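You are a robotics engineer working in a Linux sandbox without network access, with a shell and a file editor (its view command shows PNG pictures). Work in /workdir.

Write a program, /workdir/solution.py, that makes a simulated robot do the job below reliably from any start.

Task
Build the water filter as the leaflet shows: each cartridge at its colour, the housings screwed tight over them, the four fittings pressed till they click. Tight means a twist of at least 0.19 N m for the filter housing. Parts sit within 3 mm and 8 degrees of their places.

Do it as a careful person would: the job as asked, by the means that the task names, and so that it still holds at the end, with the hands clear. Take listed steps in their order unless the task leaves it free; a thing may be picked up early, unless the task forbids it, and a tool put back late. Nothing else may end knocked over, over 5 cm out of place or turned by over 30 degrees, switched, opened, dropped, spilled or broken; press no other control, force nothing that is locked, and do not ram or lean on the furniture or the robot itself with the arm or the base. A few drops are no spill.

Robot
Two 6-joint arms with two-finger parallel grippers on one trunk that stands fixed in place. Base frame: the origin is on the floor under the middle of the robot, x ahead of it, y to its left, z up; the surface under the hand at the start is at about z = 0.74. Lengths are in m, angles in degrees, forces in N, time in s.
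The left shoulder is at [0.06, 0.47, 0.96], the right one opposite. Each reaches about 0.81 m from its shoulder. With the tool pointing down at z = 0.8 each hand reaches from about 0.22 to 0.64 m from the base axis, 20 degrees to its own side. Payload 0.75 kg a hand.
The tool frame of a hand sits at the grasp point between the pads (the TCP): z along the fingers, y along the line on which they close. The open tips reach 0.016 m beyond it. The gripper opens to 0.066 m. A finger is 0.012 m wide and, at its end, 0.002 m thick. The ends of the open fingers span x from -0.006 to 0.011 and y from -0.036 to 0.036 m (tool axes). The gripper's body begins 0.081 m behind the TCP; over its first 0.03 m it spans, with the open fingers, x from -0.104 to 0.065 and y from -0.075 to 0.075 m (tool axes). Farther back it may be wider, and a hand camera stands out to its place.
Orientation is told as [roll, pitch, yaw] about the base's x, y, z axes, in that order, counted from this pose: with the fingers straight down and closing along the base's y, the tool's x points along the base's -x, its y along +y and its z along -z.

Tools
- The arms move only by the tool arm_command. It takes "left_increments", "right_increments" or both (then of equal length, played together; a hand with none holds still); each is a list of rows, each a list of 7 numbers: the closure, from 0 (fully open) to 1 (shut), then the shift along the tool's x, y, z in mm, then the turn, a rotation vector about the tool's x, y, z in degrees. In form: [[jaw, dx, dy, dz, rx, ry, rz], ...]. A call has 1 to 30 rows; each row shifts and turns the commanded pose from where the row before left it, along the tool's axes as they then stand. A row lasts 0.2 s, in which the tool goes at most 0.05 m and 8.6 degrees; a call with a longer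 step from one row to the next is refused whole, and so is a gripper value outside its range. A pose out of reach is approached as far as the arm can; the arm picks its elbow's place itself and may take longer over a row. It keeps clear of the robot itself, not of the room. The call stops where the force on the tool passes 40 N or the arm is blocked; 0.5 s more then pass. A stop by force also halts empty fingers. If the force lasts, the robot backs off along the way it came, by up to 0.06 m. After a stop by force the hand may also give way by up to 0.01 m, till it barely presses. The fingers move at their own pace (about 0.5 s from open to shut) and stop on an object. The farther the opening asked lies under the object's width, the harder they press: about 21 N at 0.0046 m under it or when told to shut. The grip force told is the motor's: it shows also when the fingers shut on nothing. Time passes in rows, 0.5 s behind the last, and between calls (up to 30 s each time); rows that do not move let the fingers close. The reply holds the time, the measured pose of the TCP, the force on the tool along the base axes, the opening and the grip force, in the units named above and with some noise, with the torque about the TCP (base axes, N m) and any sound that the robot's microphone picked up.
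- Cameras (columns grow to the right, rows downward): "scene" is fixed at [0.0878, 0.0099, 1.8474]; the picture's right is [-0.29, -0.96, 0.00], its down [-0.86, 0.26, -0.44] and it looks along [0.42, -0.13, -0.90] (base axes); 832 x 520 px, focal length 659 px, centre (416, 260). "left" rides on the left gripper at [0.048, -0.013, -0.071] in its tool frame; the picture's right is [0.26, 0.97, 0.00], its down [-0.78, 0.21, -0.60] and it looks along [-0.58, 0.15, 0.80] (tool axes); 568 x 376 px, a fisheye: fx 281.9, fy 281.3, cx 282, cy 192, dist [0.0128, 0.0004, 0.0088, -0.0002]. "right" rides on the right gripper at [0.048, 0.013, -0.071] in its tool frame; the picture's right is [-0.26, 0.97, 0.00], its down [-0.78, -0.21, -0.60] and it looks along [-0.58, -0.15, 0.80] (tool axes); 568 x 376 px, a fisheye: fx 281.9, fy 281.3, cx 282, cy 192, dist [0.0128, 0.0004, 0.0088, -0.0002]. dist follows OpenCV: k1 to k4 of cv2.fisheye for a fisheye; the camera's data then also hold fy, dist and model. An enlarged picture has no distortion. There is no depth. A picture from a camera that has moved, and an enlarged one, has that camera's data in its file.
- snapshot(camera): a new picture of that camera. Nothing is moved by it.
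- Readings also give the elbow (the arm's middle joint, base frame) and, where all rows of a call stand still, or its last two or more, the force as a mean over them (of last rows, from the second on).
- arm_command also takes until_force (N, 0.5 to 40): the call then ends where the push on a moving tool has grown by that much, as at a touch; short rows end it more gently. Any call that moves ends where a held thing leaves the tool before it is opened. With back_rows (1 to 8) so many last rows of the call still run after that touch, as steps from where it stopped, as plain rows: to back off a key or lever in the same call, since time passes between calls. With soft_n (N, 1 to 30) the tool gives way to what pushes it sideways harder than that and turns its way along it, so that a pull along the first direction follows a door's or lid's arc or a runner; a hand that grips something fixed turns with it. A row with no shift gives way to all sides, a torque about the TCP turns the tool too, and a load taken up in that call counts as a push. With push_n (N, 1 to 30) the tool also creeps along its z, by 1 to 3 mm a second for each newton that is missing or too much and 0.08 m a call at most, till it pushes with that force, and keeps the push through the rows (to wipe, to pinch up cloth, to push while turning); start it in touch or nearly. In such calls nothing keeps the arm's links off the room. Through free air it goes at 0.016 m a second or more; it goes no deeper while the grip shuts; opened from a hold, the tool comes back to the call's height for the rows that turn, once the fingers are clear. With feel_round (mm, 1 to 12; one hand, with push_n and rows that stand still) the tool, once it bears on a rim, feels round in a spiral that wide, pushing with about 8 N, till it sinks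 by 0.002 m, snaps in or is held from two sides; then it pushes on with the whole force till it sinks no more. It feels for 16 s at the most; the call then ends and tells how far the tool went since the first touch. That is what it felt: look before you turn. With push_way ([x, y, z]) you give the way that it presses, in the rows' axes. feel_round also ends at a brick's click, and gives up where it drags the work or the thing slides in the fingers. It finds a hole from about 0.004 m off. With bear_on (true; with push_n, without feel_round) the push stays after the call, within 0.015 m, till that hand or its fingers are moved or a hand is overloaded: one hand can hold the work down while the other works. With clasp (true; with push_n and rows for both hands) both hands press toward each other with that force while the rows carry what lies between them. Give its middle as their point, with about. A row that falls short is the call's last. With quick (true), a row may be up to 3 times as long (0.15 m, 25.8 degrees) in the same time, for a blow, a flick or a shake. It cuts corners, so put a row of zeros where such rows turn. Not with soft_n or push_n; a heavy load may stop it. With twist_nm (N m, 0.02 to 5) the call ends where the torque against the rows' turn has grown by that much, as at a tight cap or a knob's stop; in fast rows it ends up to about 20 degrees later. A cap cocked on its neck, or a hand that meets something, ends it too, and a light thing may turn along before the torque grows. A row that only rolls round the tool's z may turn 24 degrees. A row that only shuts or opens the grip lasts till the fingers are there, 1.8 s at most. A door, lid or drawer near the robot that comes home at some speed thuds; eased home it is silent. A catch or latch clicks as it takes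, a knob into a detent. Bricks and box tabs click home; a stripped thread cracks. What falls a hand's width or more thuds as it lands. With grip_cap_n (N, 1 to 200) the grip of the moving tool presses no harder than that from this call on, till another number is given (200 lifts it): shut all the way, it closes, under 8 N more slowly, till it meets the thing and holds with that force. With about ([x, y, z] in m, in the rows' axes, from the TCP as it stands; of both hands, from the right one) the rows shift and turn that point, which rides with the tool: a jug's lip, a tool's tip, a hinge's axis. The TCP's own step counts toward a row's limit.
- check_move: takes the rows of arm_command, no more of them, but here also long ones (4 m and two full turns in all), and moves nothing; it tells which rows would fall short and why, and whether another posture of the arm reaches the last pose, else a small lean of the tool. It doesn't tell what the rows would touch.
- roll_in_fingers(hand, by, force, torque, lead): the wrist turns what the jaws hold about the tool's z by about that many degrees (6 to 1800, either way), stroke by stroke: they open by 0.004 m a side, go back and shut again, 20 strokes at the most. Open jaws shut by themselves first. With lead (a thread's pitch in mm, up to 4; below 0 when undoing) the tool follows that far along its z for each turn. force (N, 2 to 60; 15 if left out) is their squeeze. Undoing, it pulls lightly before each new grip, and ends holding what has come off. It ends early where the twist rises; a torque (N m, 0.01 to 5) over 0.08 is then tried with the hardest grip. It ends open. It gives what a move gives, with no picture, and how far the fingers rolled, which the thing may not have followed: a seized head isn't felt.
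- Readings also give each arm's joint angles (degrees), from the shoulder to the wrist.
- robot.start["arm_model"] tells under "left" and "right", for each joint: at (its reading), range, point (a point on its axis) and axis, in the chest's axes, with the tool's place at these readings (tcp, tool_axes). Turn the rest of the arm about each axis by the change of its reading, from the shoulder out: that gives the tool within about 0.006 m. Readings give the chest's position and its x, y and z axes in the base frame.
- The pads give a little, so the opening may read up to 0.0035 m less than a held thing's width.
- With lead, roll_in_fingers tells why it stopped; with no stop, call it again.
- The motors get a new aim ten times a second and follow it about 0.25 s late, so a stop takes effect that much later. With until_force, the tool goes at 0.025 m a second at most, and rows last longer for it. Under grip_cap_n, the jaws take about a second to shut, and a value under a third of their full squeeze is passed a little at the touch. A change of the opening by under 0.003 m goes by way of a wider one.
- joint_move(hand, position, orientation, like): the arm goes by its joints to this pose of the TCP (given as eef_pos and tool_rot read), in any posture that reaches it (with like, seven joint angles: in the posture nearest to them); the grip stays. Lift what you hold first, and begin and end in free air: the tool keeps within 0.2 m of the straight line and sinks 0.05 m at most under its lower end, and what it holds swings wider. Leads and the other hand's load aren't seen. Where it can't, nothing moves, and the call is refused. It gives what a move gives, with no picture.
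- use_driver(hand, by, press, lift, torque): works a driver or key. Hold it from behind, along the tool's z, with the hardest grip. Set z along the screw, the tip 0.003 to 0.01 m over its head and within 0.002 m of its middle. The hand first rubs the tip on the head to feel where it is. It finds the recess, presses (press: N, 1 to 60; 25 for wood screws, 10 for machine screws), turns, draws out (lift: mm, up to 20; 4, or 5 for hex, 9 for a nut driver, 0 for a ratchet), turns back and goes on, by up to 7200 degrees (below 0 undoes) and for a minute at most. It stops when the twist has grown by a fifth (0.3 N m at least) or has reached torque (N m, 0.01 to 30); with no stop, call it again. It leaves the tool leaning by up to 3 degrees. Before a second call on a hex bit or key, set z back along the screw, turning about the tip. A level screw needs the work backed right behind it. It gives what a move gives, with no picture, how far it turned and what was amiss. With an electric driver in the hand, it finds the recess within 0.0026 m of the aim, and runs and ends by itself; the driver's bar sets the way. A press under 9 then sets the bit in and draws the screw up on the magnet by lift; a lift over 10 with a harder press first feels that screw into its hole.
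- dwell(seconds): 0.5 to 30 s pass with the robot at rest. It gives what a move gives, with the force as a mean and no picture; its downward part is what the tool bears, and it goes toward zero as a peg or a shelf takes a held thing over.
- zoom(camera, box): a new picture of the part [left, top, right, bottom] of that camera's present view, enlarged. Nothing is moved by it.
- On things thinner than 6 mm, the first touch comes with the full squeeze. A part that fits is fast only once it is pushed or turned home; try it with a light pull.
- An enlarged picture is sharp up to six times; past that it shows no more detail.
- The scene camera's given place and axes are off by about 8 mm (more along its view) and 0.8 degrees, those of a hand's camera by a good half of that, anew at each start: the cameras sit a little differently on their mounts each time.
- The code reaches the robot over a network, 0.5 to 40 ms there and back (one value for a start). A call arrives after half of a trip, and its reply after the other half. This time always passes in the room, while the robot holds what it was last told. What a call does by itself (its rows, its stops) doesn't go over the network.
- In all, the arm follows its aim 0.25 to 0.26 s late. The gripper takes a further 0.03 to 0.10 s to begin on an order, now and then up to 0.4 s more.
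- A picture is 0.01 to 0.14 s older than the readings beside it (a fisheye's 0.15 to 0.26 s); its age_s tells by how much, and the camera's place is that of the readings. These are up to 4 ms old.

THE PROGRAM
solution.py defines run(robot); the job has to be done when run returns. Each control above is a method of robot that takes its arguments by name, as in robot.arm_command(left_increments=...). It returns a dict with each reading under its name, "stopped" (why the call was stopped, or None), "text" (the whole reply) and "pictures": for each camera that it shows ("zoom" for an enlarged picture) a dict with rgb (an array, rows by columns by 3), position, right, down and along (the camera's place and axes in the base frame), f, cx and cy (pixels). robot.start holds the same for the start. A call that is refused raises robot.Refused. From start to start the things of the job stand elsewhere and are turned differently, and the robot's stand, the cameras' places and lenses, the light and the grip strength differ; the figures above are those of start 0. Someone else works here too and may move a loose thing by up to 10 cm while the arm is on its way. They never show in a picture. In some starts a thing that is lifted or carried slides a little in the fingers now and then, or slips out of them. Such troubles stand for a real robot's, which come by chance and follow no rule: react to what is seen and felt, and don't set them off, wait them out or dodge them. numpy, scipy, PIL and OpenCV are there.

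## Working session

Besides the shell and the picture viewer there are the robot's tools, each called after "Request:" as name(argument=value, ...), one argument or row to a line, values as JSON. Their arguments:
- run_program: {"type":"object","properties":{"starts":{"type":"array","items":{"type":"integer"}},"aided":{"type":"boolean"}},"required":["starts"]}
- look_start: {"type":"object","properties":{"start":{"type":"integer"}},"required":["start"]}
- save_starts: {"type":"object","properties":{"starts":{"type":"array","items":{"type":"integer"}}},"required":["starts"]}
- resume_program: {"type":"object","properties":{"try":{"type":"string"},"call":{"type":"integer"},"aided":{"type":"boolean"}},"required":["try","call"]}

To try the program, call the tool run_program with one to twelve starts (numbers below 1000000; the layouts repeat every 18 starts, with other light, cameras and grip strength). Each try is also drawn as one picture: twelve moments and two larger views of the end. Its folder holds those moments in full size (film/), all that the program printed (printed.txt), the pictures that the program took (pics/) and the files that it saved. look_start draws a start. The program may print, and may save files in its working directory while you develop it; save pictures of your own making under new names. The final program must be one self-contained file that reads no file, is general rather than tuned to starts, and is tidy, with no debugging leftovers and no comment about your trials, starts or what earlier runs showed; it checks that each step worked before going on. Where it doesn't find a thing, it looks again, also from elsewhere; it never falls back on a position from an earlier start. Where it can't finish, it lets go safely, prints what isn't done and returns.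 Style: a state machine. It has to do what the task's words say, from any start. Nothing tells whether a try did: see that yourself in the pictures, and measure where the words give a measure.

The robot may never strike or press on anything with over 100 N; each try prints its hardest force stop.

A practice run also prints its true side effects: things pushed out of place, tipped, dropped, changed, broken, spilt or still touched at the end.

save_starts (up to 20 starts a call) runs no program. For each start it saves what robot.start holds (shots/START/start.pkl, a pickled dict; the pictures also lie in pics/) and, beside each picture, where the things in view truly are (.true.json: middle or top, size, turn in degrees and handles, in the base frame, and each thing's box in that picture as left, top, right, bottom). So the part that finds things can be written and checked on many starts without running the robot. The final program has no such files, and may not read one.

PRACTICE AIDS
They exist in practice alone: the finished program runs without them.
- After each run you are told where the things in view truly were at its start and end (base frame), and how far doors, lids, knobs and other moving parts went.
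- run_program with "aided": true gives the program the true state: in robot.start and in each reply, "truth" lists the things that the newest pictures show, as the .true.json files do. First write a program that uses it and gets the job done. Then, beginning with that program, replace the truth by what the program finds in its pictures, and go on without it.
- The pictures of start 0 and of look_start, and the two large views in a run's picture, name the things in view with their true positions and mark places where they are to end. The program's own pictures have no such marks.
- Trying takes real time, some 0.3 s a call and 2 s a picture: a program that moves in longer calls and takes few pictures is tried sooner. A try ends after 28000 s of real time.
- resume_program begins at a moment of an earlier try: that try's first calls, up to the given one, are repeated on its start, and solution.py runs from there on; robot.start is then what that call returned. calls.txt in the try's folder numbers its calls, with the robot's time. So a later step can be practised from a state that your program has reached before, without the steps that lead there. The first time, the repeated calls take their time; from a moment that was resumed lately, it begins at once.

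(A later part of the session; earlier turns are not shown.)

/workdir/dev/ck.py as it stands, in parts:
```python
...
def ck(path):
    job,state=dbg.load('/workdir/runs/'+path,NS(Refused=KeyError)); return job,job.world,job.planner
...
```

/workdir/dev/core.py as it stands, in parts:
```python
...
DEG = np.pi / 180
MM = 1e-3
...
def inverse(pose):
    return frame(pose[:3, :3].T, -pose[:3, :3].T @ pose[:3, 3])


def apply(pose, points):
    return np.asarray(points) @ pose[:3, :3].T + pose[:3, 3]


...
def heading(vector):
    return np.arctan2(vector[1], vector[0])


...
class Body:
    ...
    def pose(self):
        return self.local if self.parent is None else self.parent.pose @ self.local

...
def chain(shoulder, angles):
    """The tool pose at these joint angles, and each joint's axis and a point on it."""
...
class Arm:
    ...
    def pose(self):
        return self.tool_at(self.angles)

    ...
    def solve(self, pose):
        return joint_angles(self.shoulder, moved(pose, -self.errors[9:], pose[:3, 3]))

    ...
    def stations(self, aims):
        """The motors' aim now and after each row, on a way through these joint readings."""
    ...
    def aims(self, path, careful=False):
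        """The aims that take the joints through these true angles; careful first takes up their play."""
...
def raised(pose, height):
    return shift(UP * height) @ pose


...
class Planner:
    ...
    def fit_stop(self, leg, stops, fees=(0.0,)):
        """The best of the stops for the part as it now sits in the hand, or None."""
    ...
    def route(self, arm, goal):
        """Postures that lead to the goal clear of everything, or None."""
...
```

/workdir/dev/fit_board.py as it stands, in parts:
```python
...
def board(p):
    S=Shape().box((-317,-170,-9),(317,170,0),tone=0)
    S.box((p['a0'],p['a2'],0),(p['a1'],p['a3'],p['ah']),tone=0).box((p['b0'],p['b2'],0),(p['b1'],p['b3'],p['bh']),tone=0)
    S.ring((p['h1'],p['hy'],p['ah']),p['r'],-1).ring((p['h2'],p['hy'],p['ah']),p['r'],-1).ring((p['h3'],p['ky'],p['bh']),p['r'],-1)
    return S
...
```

```bash
cd /workdir; cat src/j_job.py
```

```text
# ----------------------------------------------------------------------------- state machine

HOME = 0.035                # so near to where they stood the board and the base are to end


@dataclass(eq=False)
class Step:
    """One thing to be done; steps of one stage may be taken in any order."""
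    stage: int
    kind: Kind
    seat: Seat
    thing: Thing = None     # the part, once it sits in this place
    turned: float = 0.0     # how far a housing has been screwed on
    firm: bool = False      # whether the twist ended the last stroke
    proofs: int = 0         # fresh grips in a row that could hardly turn it
    done: bool = False

    def undo(self):
        """Its part counts as a loose one again."""
        self.thing.pass_to(None)
        self.thing, self.turned, self.firm, self.proofs, self.done = None, 0.0, False, 0, False


class Job:
    """Each state is a method that returns the next state, or None at the end."""

    PATIENCE = 14           # setbacks and legs that one step may take

    def __init__(self, robot):
        self.world = World(robot)
        self.planner = Planner(self.world)
        self.mover = Mover(self.world, self.planner)
        self.skills = Skills(self.world, self.planner)
        self.steps = [Step(0, kind, seat) for kind, seat in CARTRIDGE_SEATS.items()]
        self.steps += [Step(1, HOUSING, seat) for seat in HOUSING_SEATS]
        self.steps += [Step(2 + number, kind, seat) for number, (kind, seat) in enumerate(FITTING_SEATS.items())]
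        self.step = self.leg = self.slide = self.stroke = None
        self.efforts, self.inspections, self.ready = 0, 0, False
        self.put_aside, self.slid, self.searched, self.hidden = [], [], [], []
        self.homes = {}         # where the board and the base stood at first

    def run(self, state):
        while state is not None:
            try:
                state = state()
            except (Setback, self.world.robot.Refused) as trouble:
                print(f"Setback: {trouble}.")
                self.efforts += 1
                state = self.choose if self.efforts < self.PATIENCE + 6 else self.report

    def holding(self):
        return self.leg is not None and self.leg.arm.held is not None

    def loose(self, kind=None):
        return [part for part in self.world.parts if part.parent is None and kind in (None, part.kind)]

    def missing(self):
        """The loose parts to look for; one that a search has failed to find can wait till its turn."""
        kinds = [step.kind for step in self.due()] if self.ready else []
        return [part for part in self.loose() if not part.known and (part.kind in kinds or part not in self.hidden)]

    def seat_of(self, part):
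        return next(step.seat for step in self.steps if step.kind is part.kind)

    def strayed(self):
        return any(gap_between(home, thing.pose)[0] > HOME for thing, home in self.homes.items())

    def due(self):
        """The steps that may be taken now; of the housings, the farthest comes first."""
        left = [step for step in self.steps if not step.done]
        due = [step for step in left if step.thing is not None] or [step for step in left if step.stage == left[0].stage]
        if due and due[0].kind is HOUSING:
            places = [apply(self.world.base.pose, step.seat.pose[:3, 3]) for step in due]
            return [due[np.argmax([norm(place - self.skills.nearest_arm(place).shoulder) for place in places])]]
        return due

    # -- finding things

    def look_round(self):
        """Clears the view and finds everything whose place isn't known."""
        world = self.world
        for arm in world.arms:
            self.skills.park(arm)
        world.survey()
        if not (world.base.known and world.board.known):
            raise Setback("the base or its board is not to be seen")
        return self.search if self.missing() and not self.holding() else self.choose

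    def search(self):
        """Looks with the hand cameras, in one more place, for parts that the scene camera doesn't show."""
        world, missing = self.world, self.missing()
        spots = [apply(world.board.pose, (x, y, 0)) for x in (-0.38, -0.19, 0, 0.19, 0.38) for y in (-0.14, 0.02, 0.18)]
        left = [number for number in range(len(spots)) if number not in self.searched]
        if not missing:
            self.searched = []
            return self.plan
        if not left:
            self.searched, self.hidden = [], missing
            self.efforts += 3
            raise Setback(f"the {missing[0].kind.name} is not to be found")
        self.searched.append(min(left, key=lambda number: norm(spots[number] - missing[0].middle)))
        spot = spots[self.searched[-1]]
        arm = self.skills.aim_camera(spot, 0.24)
        if arm is not None:
            view = arm.look(cube(spot, 0.15))
            for part in missing:
                world.find(view, part, spot)
        return self.search

    # -- deciding

    def choose(self):
        """Checks that things still are where they were."""
        world = self.world
        if self.holding():
            self.skills.check_hold(self.leg)
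            self.leg.failures += 1
            if self.leg.failures > 2 or self.efforts >= self.PATIENCE:
                return self.set_down
            return self.put if world.base.known else self.look_round
        if self.efforts >= self.PATIENCE or (world.base.known and not self.due()):
            return self.inspect
        if world.base.known:
            world.refresh()
        if world.base.known and self.efforts:
            self.check_seated()
        return self.plan if world.base.known and world.board.known and not self.missing() else self.look_round

    def plan(self):
        """Plans the next leg of the job."""
        due = self.due()
        if not due:
            return self.choose
        if not self.ready:
            return self.make_room
        if due[0].thing is not None:
            self.step = due[0]
            return self.screw
        choices = [(step, part) for step in due for part in self.loose(step.kind) if part.known]
        for step, part in self.intruders(due)[:1]:
            if part.kind is not step.kind:
                if self.aside(part, [], np.zeros(3)):
                    return self.pick
                raise Setback(f"the {part.kind.name} is in the way")
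            choices = [(step, part)]
        legs = [(leg, step) for step, part in choices for leg in [self.best_leg(part, step.seat)] if leg is not None]
        if legs:
            self.leg, self.step = min(legs, key=lambda entry: entry[0].cost)
            return self.pick
        step, part = choices[self.efforts % len(choices)]
        if self.efforts % 2 and self.neighbour_aside(part, part.middle, apply(self.world.base.pose, step.seat.pose[:3, 3])):
            return self.pick
        self.ready = self.efforts != 4
        self.planner.awkward.append(part)
        self.skills.study(part)
        raise Setback(f"no way to take the {part.kind.name}")

    def intruders(self, steps):
        """The loose parts that take up the places of these steps, each with its step."""
        return [(step, part) for step in steps for part in self.loose() if part.known
                and step.kind.shape.distance(apply(inverse(self.world.base.pose @ step.seat.pose), part.points)).min() < 2 * MM]

    def best_leg(self, part, seat):
        """A cartridge that lies may be stood up on either end."""
        leg = self.planner.next_leg(part, seat)
        if part.kind in CARTRIDGE_SEATS and part.pose[2, 2] < 0.7:
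            flip = frame(UPSIDE_DOWN, 2 * part.pivot)
            part.local = part.local @ flip
            other = self.planner.next_leg(part, seat)
            if other is not None and (leg is None or other.cost < leg.cost):
                return other
            part.local = part.local @ flip
        return leg

    def aside(self, part, keep_out, move):
        """Plans to put a part out of the way, three times at the most; returns whether there is such a leg."""
        if self.put_aside.count(part) > 2:
            return False
        self.put_aside.append(part)
        self.leg = self.planner.leg_aside(part, self.seat_of(part), keep_out, move)
        if self.leg is None and self.put_aside.count(part) < 3:
            self.planner.awkward.append(part)
            self.skills.study(part)
            return self.aside(part, keep_out, move)
        return self.leg is not None

    def neighbour_aside(self, spared, *places):
        """Plans to take the nearest other loose part away from these places."""
        keep_out = [Shape().lathe([(0, 100), (200, 100)], np.append(place[:2], TABLE) / MM) for place in places]
        near = [(part.distance(np.array(places)).min(), part) for part in self.loose() if part.known and part is not spared]
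        return any(self.aside(part, keep_out, np.zeros(3)) for gap, part in sorted(near, key=lambda entry: entry[0]) if gap < 0.11)

    def make_room(self):
        """Before the work, and when it is stuck: the base within easy reach, and the small parts clear of it."""
        world = self.world
        self.skills.call(self.skills.nearest_arm(world.base.middle))
        self.homes = self.homes or {thing: thing.pose for thing in (world.board, world.base)}
        fixed = [part for part in world.parts if self.put_aside.count(part) > 2]
        self.slide = self.mover.nearer(fixed) if self.slid.count(world.board) < 2 and self.efforts < 10 else None
        if self.slide is None and self.slid.count(world.base) < (3 if world.seated() else 1) and self.efforts < 12:
            self.slide = self.mover.handier(inverse(self.homes[world.board]) @ self.homes[world.base], fixed)
        if self.slide and self.slide.blockers:
            return self.pick if self.aside(self.slide.blockers[0], self.mover.spaces(self.slide), self.slide.move) else self.make_room
        if self.slide:
            return self.move_work
        for part in self.loose() if self.efforts < 10 else []:
            if part.known and part.kind in FITTING_SEATS and self.planner.is_crowded(part, np.zeros(3)) and self.aside(part, [], np.zeros(3)):
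                return self.pick
        self.ready, self.efforts = True, 5 * any(step.done for step in self.steps)
        return self.choose

    # -- acting

    def move_work(self):
        self.skills.slide(self.slide)
        self.slid.append(self.slide.thing)
        return self.look_round

    def pick(self):
        self.skills.pick(self.leg)
        return self.put

    def put(self):
        self.leg.arm.clicked = False
        self.skills.put(self.leg)
        return self.seat if self.leg.stop.support is self.world.base else self.release

    def set_down(self):
        """Puts down a part that can't go where it was meant to."""
        leg = self.leg
        stop = self.planner.other_stop(leg, self.seat_of(leg.thing), leg.failures < 6)
        if stop is not None and leg.failures < 12:
            leg.stop = stop
            self.skills.put(leg)
        return self.release

    def release(self):
        """Leaves a part at a stop on its way."""
        leg = self.leg
        self.efforts += 1
        self.skills.leave(leg)
        leg.thing.pass_to(None)
        leg.thing.loosen(spread(1 * MM, tilt=3 * DEG))
        self.skills.see_loose(leg.arm, leg.thing)
        return self.choose

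    def seat(self):
        """Leaves a part on the base, a fitting pressed home, and checks how it sits."""
        leg, step, part = self.leg, self.step, self.leg.thing
        if step.kind in FITTING_SEATS:
            self.skills.press(leg)
        self.skills.leave(leg)
        step.thing = part
        try:
            seen = self.skills.see_seated(leg.arm, part)
        except Setback:
            seen = None
        if not self.sits_well(step, seen) or (step.kind in FITTING_SEATS and not leg.arm.clicked):
            step.undo()
            raise Setback(f"the {part.kind.name} does not sit in its place")
        part.put(step.seat.pose, spread(0.5 * MM, tilt=0.5 * DEG), self.world.base)
        if step.kind is not HOUSING:
            step.done, self.efforts = True, 0
        return self.choose

    @staticmethod
    def sits_well(step, seen):
        miss = inverse(step.seat.pose) @ step.thing.local
        offset = np.abs(apply(miss, step.thing.pivot) - step.thing.pivot)
        turned = not step.kind.round and abs(heading(miss[:3, 0])) > 5.5 * DEG
        near = offset.max() < (10 if step.kind is HOUSING else 6.5) * MM
        return seen is not False and near and miss[2, 2] > np.cos(8 * DEG) and not turned

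    def check_seated(self):
        """Checks that the fittings and the bare cartridges still sit in their places; one that doesn't is done again."""
        world, skills = self.world, self.skills
        covered = [step.seat.place for step in self.steps if step.kind is HOUSING and step.thing is not None]
        steps = [step for step in self.steps if step.done and step.seat.place not in covered]
        view = world.close_up(np.vstack([world.base.points] + [step.thing.points for step in steps])) if steps else None
        for step in steps:
            if not step.kind.round:
                world.track(view, step.thing, [spread(0.5 * MM, tilt=1 * DEG, yaw=4 * DEG)], effort=2)
            if not self.sits_well(step, world.is_there(view, step.thing)):
                arm = skills.aim_camera(step.thing.middle, 0.13 + step.thing.radius)
                if arm is not None and not self.sits_well(step, skills.see_seated(arm, step.thing)):
                    step.undo()
                    raise Setback(f"the {step.kind.name} has left its place")

    def screw(self):
        """Brings a hand to a housing that stands on its thread."""
        place = self.step.seat.place
        inside = [step.thing for step in self.steps if step.seat.place == place]
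        self.stroke = self.planner.best_stroke(self.world.base.pose, place, self.planner.obstacles(*inside))
        if self.stroke is None or self.stroke.first - self.stroke.last < 60 * DEG:
            if self.neighbour_aside(None, self.step.thing.middle):
                return self.pick
        if self.stroke is None:
            raise Setback("no room to turn the housing")
        self.skills.span(self.stroke)
        return self.turn

    def turn(self):
        """One stroke.  The housing is tight once fresh grips can hardly turn it, or turn the base along."""
        step, base = self.step, self.world.base
        if not self.skills.clasp(self.stroke):
            if not step.turned:
                step.undo()
            raise Setback("the fingers missed the housing")
        before = base.pose
        angle, step.firm = self.skills.turn(self.stroke, step.turned, step.firm)
        along = max(heading((inverse(base.pose) @ before)[:3, 0]), 0)
        self.stroke.at += along
        step.turned += max(angle - along, 4 * DEG)
        dragged = along > 3.5 * DEG and step.turned > WHOLE_THREAD
        step.proofs = step.proofs + 1 if dragged or (step.firm and angle < 14 * DEG) else 0
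        tight = step.proofs > (step.turned < WHOLE_THREAD) + 2 * (step.turned < LOOSE_THREAD)
        if not tight and step.turned < 2 * LOOSE_THREAD:
            return self.turn
        self.skills.let_go(self.stroke.arm, OPEN)
        if not tight:
            step.undo()
            self.efforts += 3
            raise Setback("a housing does not get tight")
        step.thing.local = raised(step.seat.pose, -5.8 * MM)
        step.done, self.efforts = True, 0
        return self.choose

    # -- ending

    def inspect(self):
        """A last look at the work, with the hands out of the way."""
        world = self.world
        for arm in world.arms:
            self.skills.park(arm)
        if not self.due() and self.inspections < 3:
            self.inspections += 1
            self.skills.find_again(world.close_up(np.vstack([step.thing.points for step in self.steps])), world.base)
            self.check_seated()
        return self.tidy

    def tidy(self):
        """Slides the board back to where it stood, and takes the hands away."""
        world = self.world
        for arm in world.arms:
            self.skills.park(arm)
        if not self.homes or not world.base.known:
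            return self.report
        if not world.board.known or not world.track(world.close_up(world.board.points), world.board, NUDGED):
            world.find(world.overview(), world.board)
        move = (self.homes[world.board] - world.board.pose)[:3, 3] * (1, 1, 0)
        needed = world.board.known and self.strayed() and norm(move) > 0.012 and len(self.slid) < 6
        self.slide = self.mover.shift_board(move, world.parts) if needed else None
        if self.slide is None:
            return self.report
        self.skills.slide(self.slide)
        self.slid.append(world.board)
        return self.tidy

    def report(self):
        if self.holding():
            self.skills.let_go(self.leg.arm, self.leg.width)
        left = [step.kind.name for step in self.steps if not step.done]
        if any(gap_between(home, thing.pose)[0] > 0.045 for thing, home in self.homes.items()):
            left.append("putting the board and the base back")
        print(f"Not done: {', '.join(left)}." if left else "The filter is built.")


def run(robot):
    job = Job(robot)
    job.run(job.look_round)
```

```bash
cd /workdir; cat src/f_arm.py; sed -n 690,696p runs/027_start107/calls.txt | cut -c1-600
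```

```text
# -------------------------------------------------------------------------------------- arms

SHOULDERS = {"left": np.array([0.06, 0.47, 0.96]), "right": np.array([0.06, -0.47, 0.96])}
UPPER_ARM, UPPER_ARM_BEND = np.hypot(0.05955, 0.3), np.arctan2(0.05955, 0.3)
FOREARM, HAND = 0.3, 0.2
STRETCH = 0.6025        # from shoulder to wrist; beyond this the arm follows poorly
WRIST_TO_TOOL = np.array([[0, 0, 1.0], [0, 1, 0], [-1, 0, 0]])
TOOL_DOWN = np.diag([-1.0, 1, -1])
JOINT_LOW = np.array([-100, -60, 31, -125, 14, -165]) * DEG
JOINT_HIGH = np.array([100, 69, 160, 125, 120, 165]) * DEG
STRAIGHT = 42 * DEG     # below this the elbow is nearly straight, and the arm needs short rows
FRICTION = np.array([[0.13, 0.42, 0.42, 0.16, 0.17, 0.18], [0, 0.78, 0, 0, 0, 0]]) * DEG       # at rest, and per unit of load
SAG = np.array([0, -1.37, -0.6, -4, -1, 0]) * DEG
STIFFNESS = np.array([165.0, 230, 280, 60, 170, 11])          # N m per radian
OPEN = 0.066


def chain(shoulder, angles):
    """The tool pose at these joint angles, and each joint's axis and a point on it."""
    waist = rot_z(angles[0])
    elbow = shoulder + waist @ rot_y(angles[1] + UPPER_ARM_BEND) @ (UP * UPPER_ARM)
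    forearm = waist @ rot_y(angles[1] + angles[2] - np.pi / 2)
    wrist = elbow + forearm[:, 0] * FOREARM
    hand = forearm @ rot_x(angles[3]) @ rot_y(angles[4])
    tool = hand @ rot_x(angles[5]) @ WRIST_TO_TOOL
    axes = np.array([UP, waist[:, 1], waist[:, 1], forearm[:, 0], hand[:, 1], hand[:, 0]])
    return frame(tool, wrist + tool[:, 2] * HAND), axes, np.array([shoulder, shoulder, elbow, wrist, wrist, wrist])


def joint_angles(shoulder, poses, stretch=STRETCH):
    """Joint angles for tool poses, with the elbow up, the wrist bent forward and no farther out than this."""
    tool = poses[..., :3, :3]
    x, y, z = np.moveaxis(poses[..., :3, 3] - tool[..., 2] * HAND - shoulder, -1, 0)
    waist, out = np.arctan2(y, x), np.hypot(x, y)
    span = np.hypot(out, z)
    out, z, span = (length * np.minimum(stretch / span, 1) for length in (out, z, span))
    rise = np.arctan2(z, out) + np.arccos(np.clip((UPPER_ARM ** 2 + span ** 2 - FOREARM ** 2) / (2 * UPPER_ARM * span), -1, 1))
    pitch = np.arctan2(UPPER_ARM * np.sin(rise) - z, out - UPPER_ARM * np.cos(rise))
    ahead = np.stack([np.cos(waist) * np.cos(pitch), np.sin(waist) * np.cos(pitch), -np.sin(pitch)], -1)
    left = np.stack([-np.sin(waist), np.cos(waist), 0 * waist], -1)
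    wrist = np.stack([ahead, left, np.cross(ahead, left)], -2) @ tool @ WRIST_TO_TOOL.T
    lift = np.pi / 2 - rise - UPPER_ARM_BEND
    return np.stack([waist, lift, pitch + np.pi / 2 - lift, np.arctan2(wrist[..., 1, 0], -wrist[..., 2, 0]),
                     np.arccos(np.clip(wrist[..., 0, 0], -1, 1)), np.arctan2(wrist[..., 0, 1], wrist[..., 0, 2])], -1)


def joint_margin(angles):
    return np.minimum(angles - JOINT_LOW, JOINT_HIGH - angles).min(-1)


def play(angles):
    """The least and the greatest lead of the motors' aim at which the joints stay at these angles."""
    tool, axes, places = chain(np.zeros(3), angles)
    masses = np.array([places[2], places[3], apply(tool, (0, 0, -0.1))])
    shares = np.array([[1, 0.6, 1]] * 2 + [[0, 0.6, 1]] + [[0, 0, 1]] * 3)
    loads = np.sum(shares * np.sum(np.cross(UP, masses - places[:, None]) * axes[:, None], -1), 1)
    return SAG * loads + np.outer((-1, 1), FRICTION[0] + FRICTION[1] * np.abs(loads))


def drive(aims, rest=0, **options):
    """Leads each arm's motors through its aims, all together.  False: they were stopped or fell short."""
    stations = {arm: arm.stations(way) for arm, way in aims.items()}
    count = max(map(len, stations.values())) - 1 + rest
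    stations = {arm: way + way[-1:] * (count + 1 - len(way)) for arm, way in stations.items()}
    for first in range(0, count, 30):
        pieces = {arm: way[first:first + 31] for arm, way in stations.items()}
        rows = {arm.side + "_increments": arm.rows(piece) for arm, piece in pieces.items()}
        reply = next(iter(aims)).robot.arm_command(**rows, **options)
        arrived = not reply["stopped"] and "out of reach" not in reply["text"]
        for arm, piece in pieces.items():
            arm.take(reply)
            arm.aim, arm.aim_known = (piece[-1], arm.aim_known) if arrived else (arm.readings, False)
        if not arrived:
            return False
    return True


class Arm:
    """One arm: its calibration, and motion that makes up for the friction in its joints."""

    CALIBRATION = np.diag([*(np.array([0.8, 0.6, 0.5, 2, 1.5, 2]) * DEG), *[2.5 * MM] * 3])
    SLACK = spread(0.5 * MM, tilt=0.15 * DEG)

    def __init__(self, robot, belief, side):
        self.robot, self.belief, self.side = robot, belief, side
        self.errors = np.zeros(15)      # joint offsets, shift of the shoulder, unexplained twist
        self.slots = belief.enrol(self, 15)
        self.slack_slots = slice(self.slots.start + 9, self.slots.stop)
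        belief.fade(slice(self.slots.start, self.slack_slots.start), 0.0, self.CALIBRATION)
        belief.fade(self.slack_slots, 0.0, self.SLACK)
        self.trim = np.zeros((2, 6))    # what the joints' play differs from the usual near this posture
        self.jaw, self.held, self.readings = 0.0, None, None
        self.calibrated = self.clicked = False
        self.take(robot.start)
        self.aim = self.readings                # what the motors were last told
        self.aim_known = False
        self.lens = robot.start["pictures"][side]
        self.mount = inverse(self.read_pose(robot.start)) @ camera_pose(self.lens)
        doubt = twist_map(np.zeros(3), np.zeros(3), self.mount[:3, :3]) @ spread(2.7 * MM, 4.5 * MM, 0.3 * DEG)
        self.camera = Camera(belief, self.mount, doubt, self)

    # -- where the tool is

    def read_pose(self, reply):
        turn = Rotation.from_euler("xyz", reply[self.side + "_tool_rot"], degrees=True).as_matrix()
        return frame(turn @ TOOL_DOWN, reply[self.side + "_eef_pos"])

    def take(self, reply):
        self.reply, self.gap = reply, reply[self.side + "_finger_gap"]
        for line in reply["text"].splitlines():
            for sound in re.findall("snap|click|pop", line) if line.startswith("heard") else []:
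                self.clicked = sound != "pop"
        self.note(self.read_pose(reply))

    def note(self, read_pose):
        readings = joint_angles(SHOULDERS[self.side], read_pose, np.inf)
        if self.readings is not None:
            share = np.exp(-norm(wrap(readings - self.readings)) / 0.8)
            self.errors[9:] *= share
            self.trim *= share
            self.belief.fade(self.slack_slots, share, self.SLACK * np.sqrt(1 - share ** 2))
        self.readings = readings

    @property
    def shoulder(self):
        return SHOULDERS[self.side] + self.errors[6:9]

    @property
    def angles(self):
        return self.readings + self.errors[:6]

    @property
    def pose(self):
        return self.tool_at(self.angles)

    def tool_at(self, angles):
        pose = chain(self.shoulder, angles)[0]
        return moved(pose, self.errors[9:], pose[:3, 3])

    def solve(self, pose):
        return joint_angles(self.shoulder, moved(pose, -self.errors[9:], pose[:3, 3]))

    def joint_twists(self, point):
        _, axes, places = chain(self.shoulder, self.angles)
        return np.vstack([np.cross(axes, point - places).T, axes.T])

    def jacobian(self, point):
        jacobian = np.zeros((6, Belief.SIZE))
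        slack = twist_map(self.pose[:3, 3], point, np.eye(3))
        jacobian[:, self.slots] = np.hstack([self.joint_twists(point), np.eye(6, 3), slack])
        return jacobian

    def correct(self, step):
        self.errors += step

    @property
    def force(self):
        return np.array(self.reply[self.side + "_contact_force"])

    def twist(self, point):
        """The torque that resists a clockwise turn about the upright through this point of the tool."""
        return self.reply[self.side + "_wrist_torque"][2] - np.cross(self.pose[:3, :3] @ point, self.force)[2]

    # -- motion

    def reset_aim(self):
        """Rows only shift the motors' aim; this sets it outright."""
        aim = self.readings + play(self.readings).mean(0)
        pose = chain(SHOULDERS[self.side], aim)[0]
        turn = Rotation.from_matrix(pose[:3, :3] @ TOOL_DOWN).as_euler("xyz", degrees=True)
        try:
            self.take(self.robot.joint_move(hand=self.side, position=pose[:3, 3].tolist(), orientation=turn.tolist(),
                                            like=list(self.reply[self.side + "_joint angles"])))
        except self.robot.Refused:
            return
        self.aim_known = not self.reply["stopped"]
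        self.aim = aim if self.aim_known else self.readings

    def stations(self, aims):
        """The motors' aim now and after each row, on a way through these joint readings."""
        stations = [self.aim]
        for goal in aims:
            change = np.abs(goal - stations[-1])
            if change[:5].any():
                samples = [chain(self.shoulder, angles)[0] for angles in np.linspace(stations[-1], goal, 7)]
                strides = [np.max(np.divide(gap_between(a, b), (0.044, 8 * DEG))) for a, b in zip(samples, samples[1:])]
                pace = (4 if min(goal[2], stations[-1][2]) < STRAIGHT else 11) * DEG
                count = int(max(6 * max(strides), change.max() / (11 * DEG), change[1:3].max() / pace)) + 1
            else:
                count = int(change[5] / (23 * DEG)) + 1
            stations += list(np.linspace(stations[-1], goal, count + 1)[1:])
        return stations

    def rows(self, stations):
        poses = [chain(SHOULDERS[self.side], angles)[0] for angles in stations]
        steps = [inverse(a) @ b for a, b in zip(poses, poses[1:])]
        return [[self.jaw, *np.round([*step[:3, 3] / MM, *rotvec(step[:3, :3]) / DEG], 6).tolist()] for step in steps]

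    def command(self, aims, rest=0, **options):
        return drive({self: aims}, rest, **options)

    def lead_for(self, force, point):
        """How far the aim must lead the joints for the tool to exert this force at this point."""
        return self.joint_twists(point)[:3].T @ force / STIFFNESS

    def aims(self, path, careful=False):
        """The aims that take the joints through these true angles; careful first takes up their play."""
        here, aims = self.readings, []
        low, high = np.sort(play(here) + self.trim, 0)
        side = np.clip((self.aim - here - low) / np.maximum(high - low, 1e-6), 0, 1)
        for goal in np.array(path) - self.errors[:6]:
            side = np.where(np.abs(goal - here) > 0.05 * DEG, goal > here, side)
            low, high = np.sort(play(goal) + self.trim, 0)
            lead = low + side * (high - low)
            if careful and not aims and np.abs(here + lead - self.aim).max() > 0.4 * DEG:
                aims.append(here + lead)
            aims.append(goal + lead)
            here = goal
        return aims

    def follow(self, path, rest=0, careful=False, **options):
        return self.command(self.aims(path, careful), rest, **options)

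    def straight(self, goal, count):
        start = self.pose
        return [self.solve(blend(start, goal, (k + 1) / count)) for k in range(count)]

    def line(self, goal, step=0.02, rest=0, free=True, **options):
        """Moves straight to the pose, about this far in each row; in free air, it learns from the miss."""
        angles, end = self.angles, self.solve(goal)
        distance, angle = gap_between(self.pose, goal)
        arrived = self.follow(self.straight(goal, int(max(distance / step, angle / (6 * DEG))) + 1), rest, True, **options)
        if arrived and free:
            ways = np.where(np.abs(end - angles) > 0.05 * DEG, np.sign(end - angles), 0)
            short = np.clip(end - self.angles, -0.4 * DEG, 0.4 * DEG) * np.abs(ways)
            self.trim += short * np.where([ways < 0, ways > 0], 0.75, 0.35)
        return arrived

    def settle(self, goal, tolerance, point=(0, 0, 0), tries=3):
        """Corrects the pose until this point of the tool is within the tolerance."""
        for _ in range(tries):
            if norm(apply(self.pose, point) - apply(goal, point)) < tolerance or not self.line(goal, rest=1):
                break

    def roll(self, angle, **options):
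        return self.command([self.aim + np.eye(6)[5] * angle], **options)

    def grip(self, opening, **options):
        self.jaw = float(np.clip(1 - opening / OPEN, 0, 1))
        self.command([], rest=1, **options)

    def push(self, force, point, rows=3, rest=0):
        """Leans on what the tool touches, with this force at this point and no torque."""
        lead, band = self.lead_for(force, point), play(self.readings)
        way = self.lead_for(unit(force) * 25, point)
        goal = self.readings + lead + np.clip(band.mean(0) + way, *band)
        return self.command(np.linspace(self.aim, goal, rows + 1)[1:], rest)

    # -- seeing

    def shape(self):
        """The arm's links and hand, roughly, as they hide things from the scene camera."""
        tool, _, places = chain(self.shoulder, self.angles)
        shape = Shape().hull(np.vstack([apply(tool, gripper_balls(self.gap)[0]) + 0.02 * way for way in (*np.eye(3), *-np.eye(3))]) / MM)
        for a, b in zip(places[1:4] / MM, np.array([*places[2:4], apply(tool, (0, 0, -0.1))]) / MM):
            shape.lathe([(-40, 55), (norm(b - a) + 20, 55)], a, b - a)
        return shape

    def look(self, points, least=0.2):
        """An enlarged picture from the hand camera that takes in these points."""
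        time.sleep(0.3)         # a picture is older than the readings beside it, so the arm must have come to rest
        local = apply(inverse(self.camera.pose), points)
        flat = np.clip(local[:, :2] / np.maximum(local[:, 2:], 0.01), (-1.3, -0.75), (1.3, 0.75))
        (u, v), half = (flat.min(0) + flat.max(0)) / 2, max(np.ptp(flat, axis=0).max() / 2, least)
        ends = np.array([(u - half, v), (u + half, v)])
        ends *= (self.lens["f"] * np.arctan(norm(ends)) / np.maximum(norm(ends), 1e-9))[:, None]
        height, width = self.lens["rgb"].shape[:2]
        left, right = np.clip(ends[:, 0] + self.lens["cx"], 0, width).tolist()
        middle = float(np.clip(ends[:, 1].mean() + self.lens["cy"], 12, height - 12))
        picture = self.robot.zoom(camera=self.side, box=[left, middle - 10, right, middle + 10])["pictures"]["zoom"]
        self.note(camera_pose(picture) @ inverse(self.mount))
        return View(picture, self.camera)
690 1174.6 s arm_command
691 1176.3 s arm_command
692 1176.7 s zoom
693 1180.5 s arm_command
694 1180.5 s zoom
695 1180.7 s zoom
696 1181.7 s joint_move
```

```bash
cd /workdir; ls runs/027_start107 | grep -v '^v' | head -60; ls runs/027_start107/film; cat dev/dbg.py
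```

```text
calls.txt
ck0.pkl
ck106.pkl
ck109.pkl
ck113.pkl
ck115.pkl
ck128.pkl
ck137.pkl
ck141.pkl
ck142.pkl
ck150.pkl
ck162.pkl
ck166.pkl
ck167.pkl
ck22.pkl
ck287.pkl
ck288.pkl
ck298.pkl
ck310.pkl
ck314.pkl
ck315.pkl
ck33.pkl
ck34.pkl
ck413.pkl
ck414.pkl
ck424.pkl
ck427.pkl
ck431.pkl
ck433.pkl
ck44.pkl
ck443.pkl
ck455.pkl
ck459.pkl
ck460.pkl
ck536.pkl
ck537.pkl
ck546.pkl
ck55.pkl
ck559.pkl
ck565.pkl
ck566.pkl
ck576.pkl
ck588.pkl
ck59.pkl
ck592.pkl
ck593.pkl
ck60.pkl
ck603.pkl
ck606.pkl
ck610.pkl
ck612.pkl
ck621.pkl
ck624.pkl
ck628.pkl
ck630.pkl
ck640.pkl
ck649.pkl
ck653.pkl
ck655.pkl
ck665.pkl
00_0s.png
01_66s.png
02_109s.png
03_180s.png
04_260s.png
05_409s.png
06_567s.png
07_829s.png
08_971s.png
09_1207s.png
10_1427s.png
11_1724s.png
"""dev hooks: logging, overlays, checkpoints. Nothing here goes into the final file."""
import sys,core,pickle,time,os,traceback,builtins
from core import *
import shapefit
np.set_printoptions(precision=1,suppress=True,linewidth=220)
S=dict(n=0,calls=0,job=None,t=0,f=None,last=None,verbose=False)
def log(*a,show=False):
    if S['f'] is None: S['f']=open('log.txt','a')
    print(f"[{S['calls']} t{S['t']:.0f}]",*a,file=S['f'],flush=True)
    if show or S['verbose']: builtins.print(f"[{S['calls']}]",*a)
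core.print=lambda *a: log(*a,show=not str(a[0]).startswith('Setback'))
class Rob:
    def __init__(s,r): s._r=r; s.start=r.start; s.Refused=r.Refused
    def __getattr__(s,k):
        f=getattr(s._r,k)
        def g(**kw):
            r=f(**kw); S['calls']+=1; S['t']=r.get('time_s') or S['t']
            if r.get('truth'): S['truth']=r['truth']; pickle.dump((S['calls'],r['truth']),open('truth.pkl','ab'))
            h=[l[:170] for l in r['text'].split('\n') if not l.startswith(('time_s','left_','right_','chest','stops so','stopped')) and 'joints allow' not in l] if k not in('zoom','snapshot') else []
            if h or r.get('stopped'): log('  !!',*h,(r.get('stopped') or '')[:110])
            return r
        return g
def wrap_(cls,name,before=None,after=None):
    f=getattr(cls,name)
    def g(self,*a,**k):
        if before: before(self,*a,**k)
        r=f(self,*a,**k)
        if after: after(r,self,*a,**k)
        return r
    g.__name__=name; setattr(cls,name,g)
def keep(r,self,*a,**k): S['last']=(self,r)
wrap_(Fitter,'refine',after=keep)
def m0(self,view,thing,*a,**k): S['last']=None; S['p0']=inverse(view.camera.pose)@thing.pose; S['c0']=view.camera.pose
def m1(r,self,view,thing,*a,**k):
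    if S['last'] is None: log('    see',thing.kind.name,r); return
    F,m=S['last']; tw=twist_between(S['c0']@S['p0'],m.pose,apply(m.pose,thing.pivot)); S['n']+=1
    log(f"    see#{S['n']}",thing.kind.name,bool(r),f'sup {m.support:.2f} n {m.count} st {m.strain:.1f}',tw[:3]/MM,tw[3:]/DEG)
    if view.camera is not self.camera or not r:
        try: cv2.imwrite(f"v{S['n']:03d}.jpg",shapefit.draw(F,m.pose,crop=False,size=568)[...,::-1],[1,80])
        except Exception as e: log('draw',e)
wrap_(World,'match',m0,m1)
def tr0(s,view,thing,*a,**k): S['n0']=S['n']; S['q0']=thing.pose
def tr1(r,s,view,thing,*a,**k):
    if r is None: log('    see',thing.kind.name,'None')
    elif S['n']-S['n0']>1 and r: log('    took',thing.kind.name,twist_between(S['q0'],thing.pose,thing.middle)/(MM,MM,MM,DEG,DEG,DEG))
wrap_(World,'track',tr0,tr1)
def line1(r,self,goal,*a,**k):
    t=twist_between(goal,self.pose,goal[:3,3]); log('   line z',round(goal[2,3],4),'err',t[:3]/MM,t[3:]/DEG,'F',self.reply[self.side+'_contact_force'])
wrap_(Arm,'line',after=line1)
def cmd1(r,s,aims,rest=0,**k):
    pickle.dump((S['calls'],s.side,s.aim,s.readings,S.get('prev'),rest,s.aim_known,s.reply[s.side+'_contact_force'],s.reply[s.side+'_wrist_torque'],s.held is not None,sys._getframe(2).f_code.co_name),open('cmd.pkl','ab'))
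wrap_(Arm,'command',lambda s,*a,**k:S.update(prev=(s.aim,s.readings)),cmd1)
def go1(r,self,arm,q):
    goal=arm.tool_at(q); t=twist_between(goal,arm.pose,goal[:3,3]); log('   go',arm.side,(q/DEG).round().astype(int),'err',t[:3]/MM,t[3:]/DEG)
wrap_(Skills,'go',after=go1)
wrap_(Arm,'grip',after=lambda r,s,o,**k: log('   grip',round(o,4),'gap',s.gap,s.reply[s.side+'_finger_force'],'F',s.reply[s.side+'_contact_force']))
def push1(r,s,force,*a,**k):
    th=s.held; log('   push',force,'F',s.reply[s.side+'_contact_force'],'' if th is None else (inverse(S['job'].world.base.pose)@th.pose)[:3,3]/MM)
wrap_(Arm,'push',after=push1)
wrap_(Skills,'lower',after=lambda r,s,leg,aside: log('  lower',leg.thing.kind.name,'->',round(r/MM,1),'aside',aside[:2]/MM,'off',(leg.thing.pose-leg.stop.pose)[:3,3]/MM,'sight',unit((leg.thing.pose-leg.arm.camera.pose)[:3,3])))
wrap_(Skills,'ease_in',before=lambda s,leg: S.update(h=s.height_over(leg)),after=lambda r,s,leg: log('   ease',r,round(S['h']/MM,1),round(s.height_over(leg)/MM,1)))
def seated(r,s,arm,th): log('  seated',th.kind.name,r,th.local[:3,3]/MM,'tilt %.1f yaw %.1f'%(np.degrees(np.arccos(min(th.local[2,2],1))),heading(th.local[:3,0])/DEG))
wrap_(Skills,'see_seated',after=seated)
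wrap_(World,'is_there',after=lambda r,s,v,th: r is False and log('    not there',th.kind.name,round(S['last'][1].support,2),S['last'][1].count))
wrap_(Skills,'span',before=lambda s,r: log('  stroke',r.arm.side,round(r.lean/DEG),round((r.first-r.last)/DEG)))
wrap_(Skills,'swing',after=lambda r,s,st,az,**k: log('   swing at %.0f twist %.2f'%(st.at/DEG,st.arm.twist(PINCH*(st.lean>0))),'F',st.arm.force,'err',(apply(st.arm.pose,PINCH)-apply(s.screw_tool(st,st.at),PINCH))/MM))
wrap_(Skills,'turn',after=lambda r,s,st,*a: log('  turn %.0f+%.0f'%(S['job'].step.turned/DEG,r[0]/DEG),r[1],'yaw %.1f'%(heading(s.world.base.pose[:,0])/DEG)))
def drv(aims,*a,f=core.drive,**k):
    r=f(aims,*a,**k)
    if len(aims)>1: log('   both',r,*[(s.pose[:3,3]/MM,s.force,s.gap) for s in aims])
    return r
core.drive=drv
def sld(r): return r and (r.thing.kind.name,round(float(r.move[0]),3),round(heading(r.motion[:,0])/DEG),[p.kind.name for p in r.blockers],round(float(r.cost),1))
wrap_(Mover,'most_useful',after=lambda r,s,*a: log('  useful',round(s.hardship(np.eye(4)),1),sld(r),r and round(s.hardship(r.motion),1)))
def places(r,w): log('  survey',*[f"{t.kind.name.split()[-1][:3]}{'' if t.known else '?'}({t.middle[0]*1e3:.0f},{t.middle[1]*1e3:.0f},{t.middle[2]*1e3:.0f};{np.degrees(np.arccos(np.clip(t.pose[2,2],-1,1))):.0f})" for t in w.things],'yaw %.0f'%(heading(w.base.pose[:,0])/DEG))
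wrap_(World,'survey',after=places)
def desc(leg):
    a=leg.thing.pose@leg.grasp; T=leg.stop.pose@leg.grasp; s=leg.stop.support
    return f"{leg.thing.kind.name} {leg.arm.side} w{leg.width/MM:.0f} {np.degrees(np.arccos(-a[2,2])):.0f}>{np.degrees(np.arccos(-T[2,2])):.0f} {'table' if s is None else s.kind.name} c{leg.cost:.1f}"
def save(job,state):
    W=job.world; rb=W.robot; W.robot=None; P=job.planner.grasps; job.planner.grasps=None
    for a in W.arms: a.robot=None
    class Pk(pickle.Pickler):
        def persistent_id(s,o):
            if isinstance(o,Kind): return ('k',o.name)
            if isinstance(o,np.ndarray) and o.ndim==3 and o.dtype==np.uint8: return ('z',o.shape)
    Pk(open(f"ck{S['calls']}.pkl",'wb')).dump((job,state,S['n']))
    W.robot=rb; job.planner.grasps=P
    for a in W.arms: a.robot=rb
def load(path,robot):
    kinds={k.name:k for k in vars(core).values() if isinstance(k,Kind)}
    class U(pickle.Unpickler):
        def persistent_load(s,p): return kinds[p[1]] if p[0]=='k' else np.zeros(p[1],np.uint8)
    job,state,S['n']=U(open(path,'rb')).load(); W=job.world; W.robot=robot; job.planner.grasps={k:Grasps(k) for k in GRIPS}
    for a in W.arms: a.robot=robot
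    for t in W.things: t.shape=t.kind.shape
    if not hasattr(job.planner,'awkward'): job.planner.awkward=[]
    S['calls']=int(path.split('ck')[-1][:-4]); return job,state
class Halt(BaseException): pass
def hook_states(until):
    for name in [n for n,f in vars(Job).items() if callable(f) and n in STATES]:
        def b(self,name=name):
            if until and not S.get('free') and until(self,name): raise Halt
            log(name.upper(),desc(self.leg) if name=='pick' else sld(self.slide) if name=='move_work' else ''); save(self,name)
        wrap_(Job,name,b)
STATES='look_round choose pick put screw tidy inspect move_work search set_down seat release'.split()
def force_fork():
    f=Job.plan
    def plan(self):
        W=self.world; due=self.due()
        if due and due[0].kind is STOPPER and not S.get('forked') and W.base.pose[2,2]<np.cos(0.6*DEG) and (W.base in self.slid or W.base.pose[0,0]<-.9) and self.slid:
            S['forked']=True; post=max(BOSSES[::2],key=lambda b:apply(W.base.pose,(b[0]*MM,0,0))[0])
            mo=moved(np.eye(4),np.eye(6)[5]*8*DEG,apply(W.base.pose,(-post[0]*MM,0,0))); self.slide=self.mover.turn_base(post,mo,W.parts)
            log('  FORK',sld(self.slide),W.base.pose[:2,3]/MM,heading(W.base.pose[:,0])/DEG,'to',(mo@W.base.pose)[:2,3]/MM)
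            if self.slide: return self.move_work
        return f(self)
    Job.plan=plan
def main(robot,ck=None,until=None,verbose=False,then=None):
    S['verbose']=verbose; R=Rob(robot); t=time.time(); c=time.process_time(); hook_states(until)
    try:
        if ck: job,state=load(ck,R); S['job']=job; job.run(getattr(job,state))
        else: job=S['job']=Job(R); job.run(job.look_round)
    except Halt:
        S['free']=True
        try:
            if then: S['job'].run(getattr(S['job'],then))
        except Exception: log(traceback.format_exc()[-700:],show=True)
    except Exception: log(traceback.format_exc()[-700:],show=True)
    log(f"END t{S['t']:.0f} real {time.time()-t:.0f} cpu {time.process_time()-c:.0f}",''.join('x' if s.done else '.' for s in S['job'].steps),'setbacks',open('log.txt').read().count('Setback:'),show=True)
```

View /workdir/runs/027_start107/film.png

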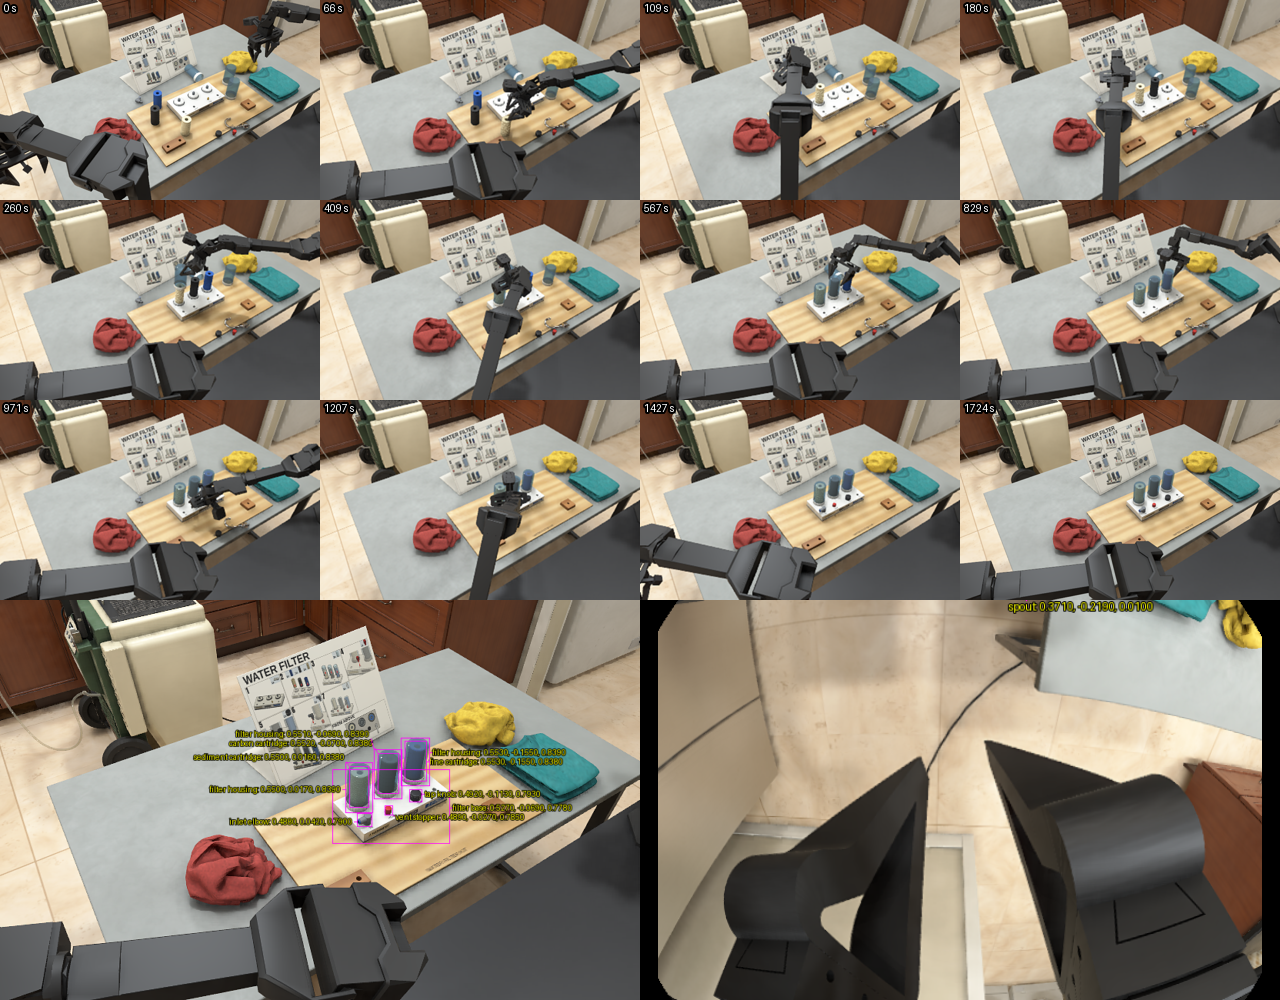

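```bash
cd /tmp; cat /workdir/dev/ck.py; cat > t60.py <<'E'
import sys; sys.path.insert(0,'/workdir/dev')
import builtins,pickle,numpy as np
from ck import *
import core
from core import *
job,W,P=ck('027_start107/ck692.pkl')
leg=job.leg; arm=leg.arm; th=leg.thing
pr=builtins.print
pr('angles',arm.angles/DEG,'thing',th.middle/MM,'board',W.board.pose[:3,3]/MM, heading(W.board.pose[:,0])/DEG)
stop=P.fit_stop(leg,[leg.stop]); tool=raised(stop.pose,stop.depth+0.022)@inverse(th.local)
goal=arm.solve(tool); path=P.route(arm,goal)
for p in path: pr('node',p/DEG, chain(arm.shoulder,p)[0][:3,3]/MM)
st=arm.stations(arm.aims(path))
for k,s in enumerate(st):
    T=chain(arm.shoulder,s)[0]; pr(k,apply(T@th.local,th.pivot)/MM, T[:3,2].round(2)*100)
E
python3 t60.py; grep -n "truth\|true" /workdir/runs/027_start107/printed.txt | head
```

```text
import dbg,sys
from core import *
from types import SimpleNamespace as NS
np.set_printoptions(precision=3,suppress=True,linewidth=200)
def ck(path):
    job,state=dbg.load('/workdir/runs/'+path,NS(Refused=KeyError)); return job,job.world,job.planner
def why(W,P,th,top=5):
    G=P.grasps[th.kind]; print(th.kind.name,th.middle,'z',th.pose[:3,2])
    for arm in W.arms:
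        w=G.way_in(th.pose[2,:3]); tools=th.pose@G.poses; reach=w&np.isfinite(P.strain(arm,tools,(0,.025))); res=[]
        for j in np.nonzero(reach)[0]:
            c,r,room=gripper_balls(opening_for(G.widths[j])); pts=place_points(tools[j:j+1],c)
            g=[(P.clearance(pts,r+room,[])[0],'table')]+[(P.clearance(pts,r+room,[(t.shape,t.pose)])[0],t.kind.name) for t in W.known(th)]+[(P.clearance(pts,r+room,[(W.clothes,np.eye(4))])[0],'cloth'),(P.clearance(pts,r+room,[(TRUNK,np.eye(4))])[0],'trunk')]
            m=min(g,key=lambda e:e[0]); res.append((float(round(m[0]/MM,1)),m[1],round(G.widths[j]/MM),round(np.degrees(np.arccos(-tools[j,2,2])))))
        print('  ',arm.side,'dist %.3f'%norm((th.middle-arm.shoulder)[:2]),'reach',reach.sum(),sorted(res)[::-1][:top])
angles [56.367 43.126 79.773 -6.176 90.546 -9.61 ] thing [ 315.488 -141.376  799.67 ] board [479.242 -72.384 747.484] -89.98671106099226
node [   5.359   31.614  105.722   50.341   82.952 -141.773] [ 379.101 -285.629  858.927]
node [   5.359   37.374  105.313   50.978   79.559 -145.959] [ 379.101 -285.629  818.927]
0 [ 320.775 -129.127  818.74 ] [-20. -46. -87.]
1 [ 322.919 -139.568  816.071] [-28. -41. -87.]
2 [ 324.658 -149.108  814.758] [-35. -36. -86.]
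3 [ 326.269 -157.807  814.797] [-42. -30. -85.]
4 [ 328.008 -165.776  816.156] [-48. -24. -84.]
5 [ 330.096 -173.164  818.77 ] [-53. -16. -83.]
6 [ 332.714 -180.153  822.553] [-58.  -8. -81.]
7 [ 335.992 -186.946  827.392] [-61.  -0. -79.]
8 [ 340.011 -193.755  833.158] [-63.   9. -77.]
9 [ 344.801 -200.79   839.706] [-64.  18. -75.]
10 [ 350.344 -208.253  846.883] [-64.  27. -72.]
11 [ 356.58 -216.32  854.53] [-63.  35. -69.]
12 [ 363.412 -225.143  862.49 ] [-60.  44. -66.]
13 [ 370.718 -234.84   870.608] [-57.  53. -63.]
14 [ 378.361 -245.495  878.738] [-52.  61. -60.]
15 [ 386.191 -257.158  886.745] [-47.  68. -57.]
16 [ 394.062 -269.85   894.507] [-40.  75. -53.]
17 [ 396.019 -269.735  868.926] [-41.  74. -53.]
18 [ 396.193 -269.897  842.919] [-41.  74. -53.]
```

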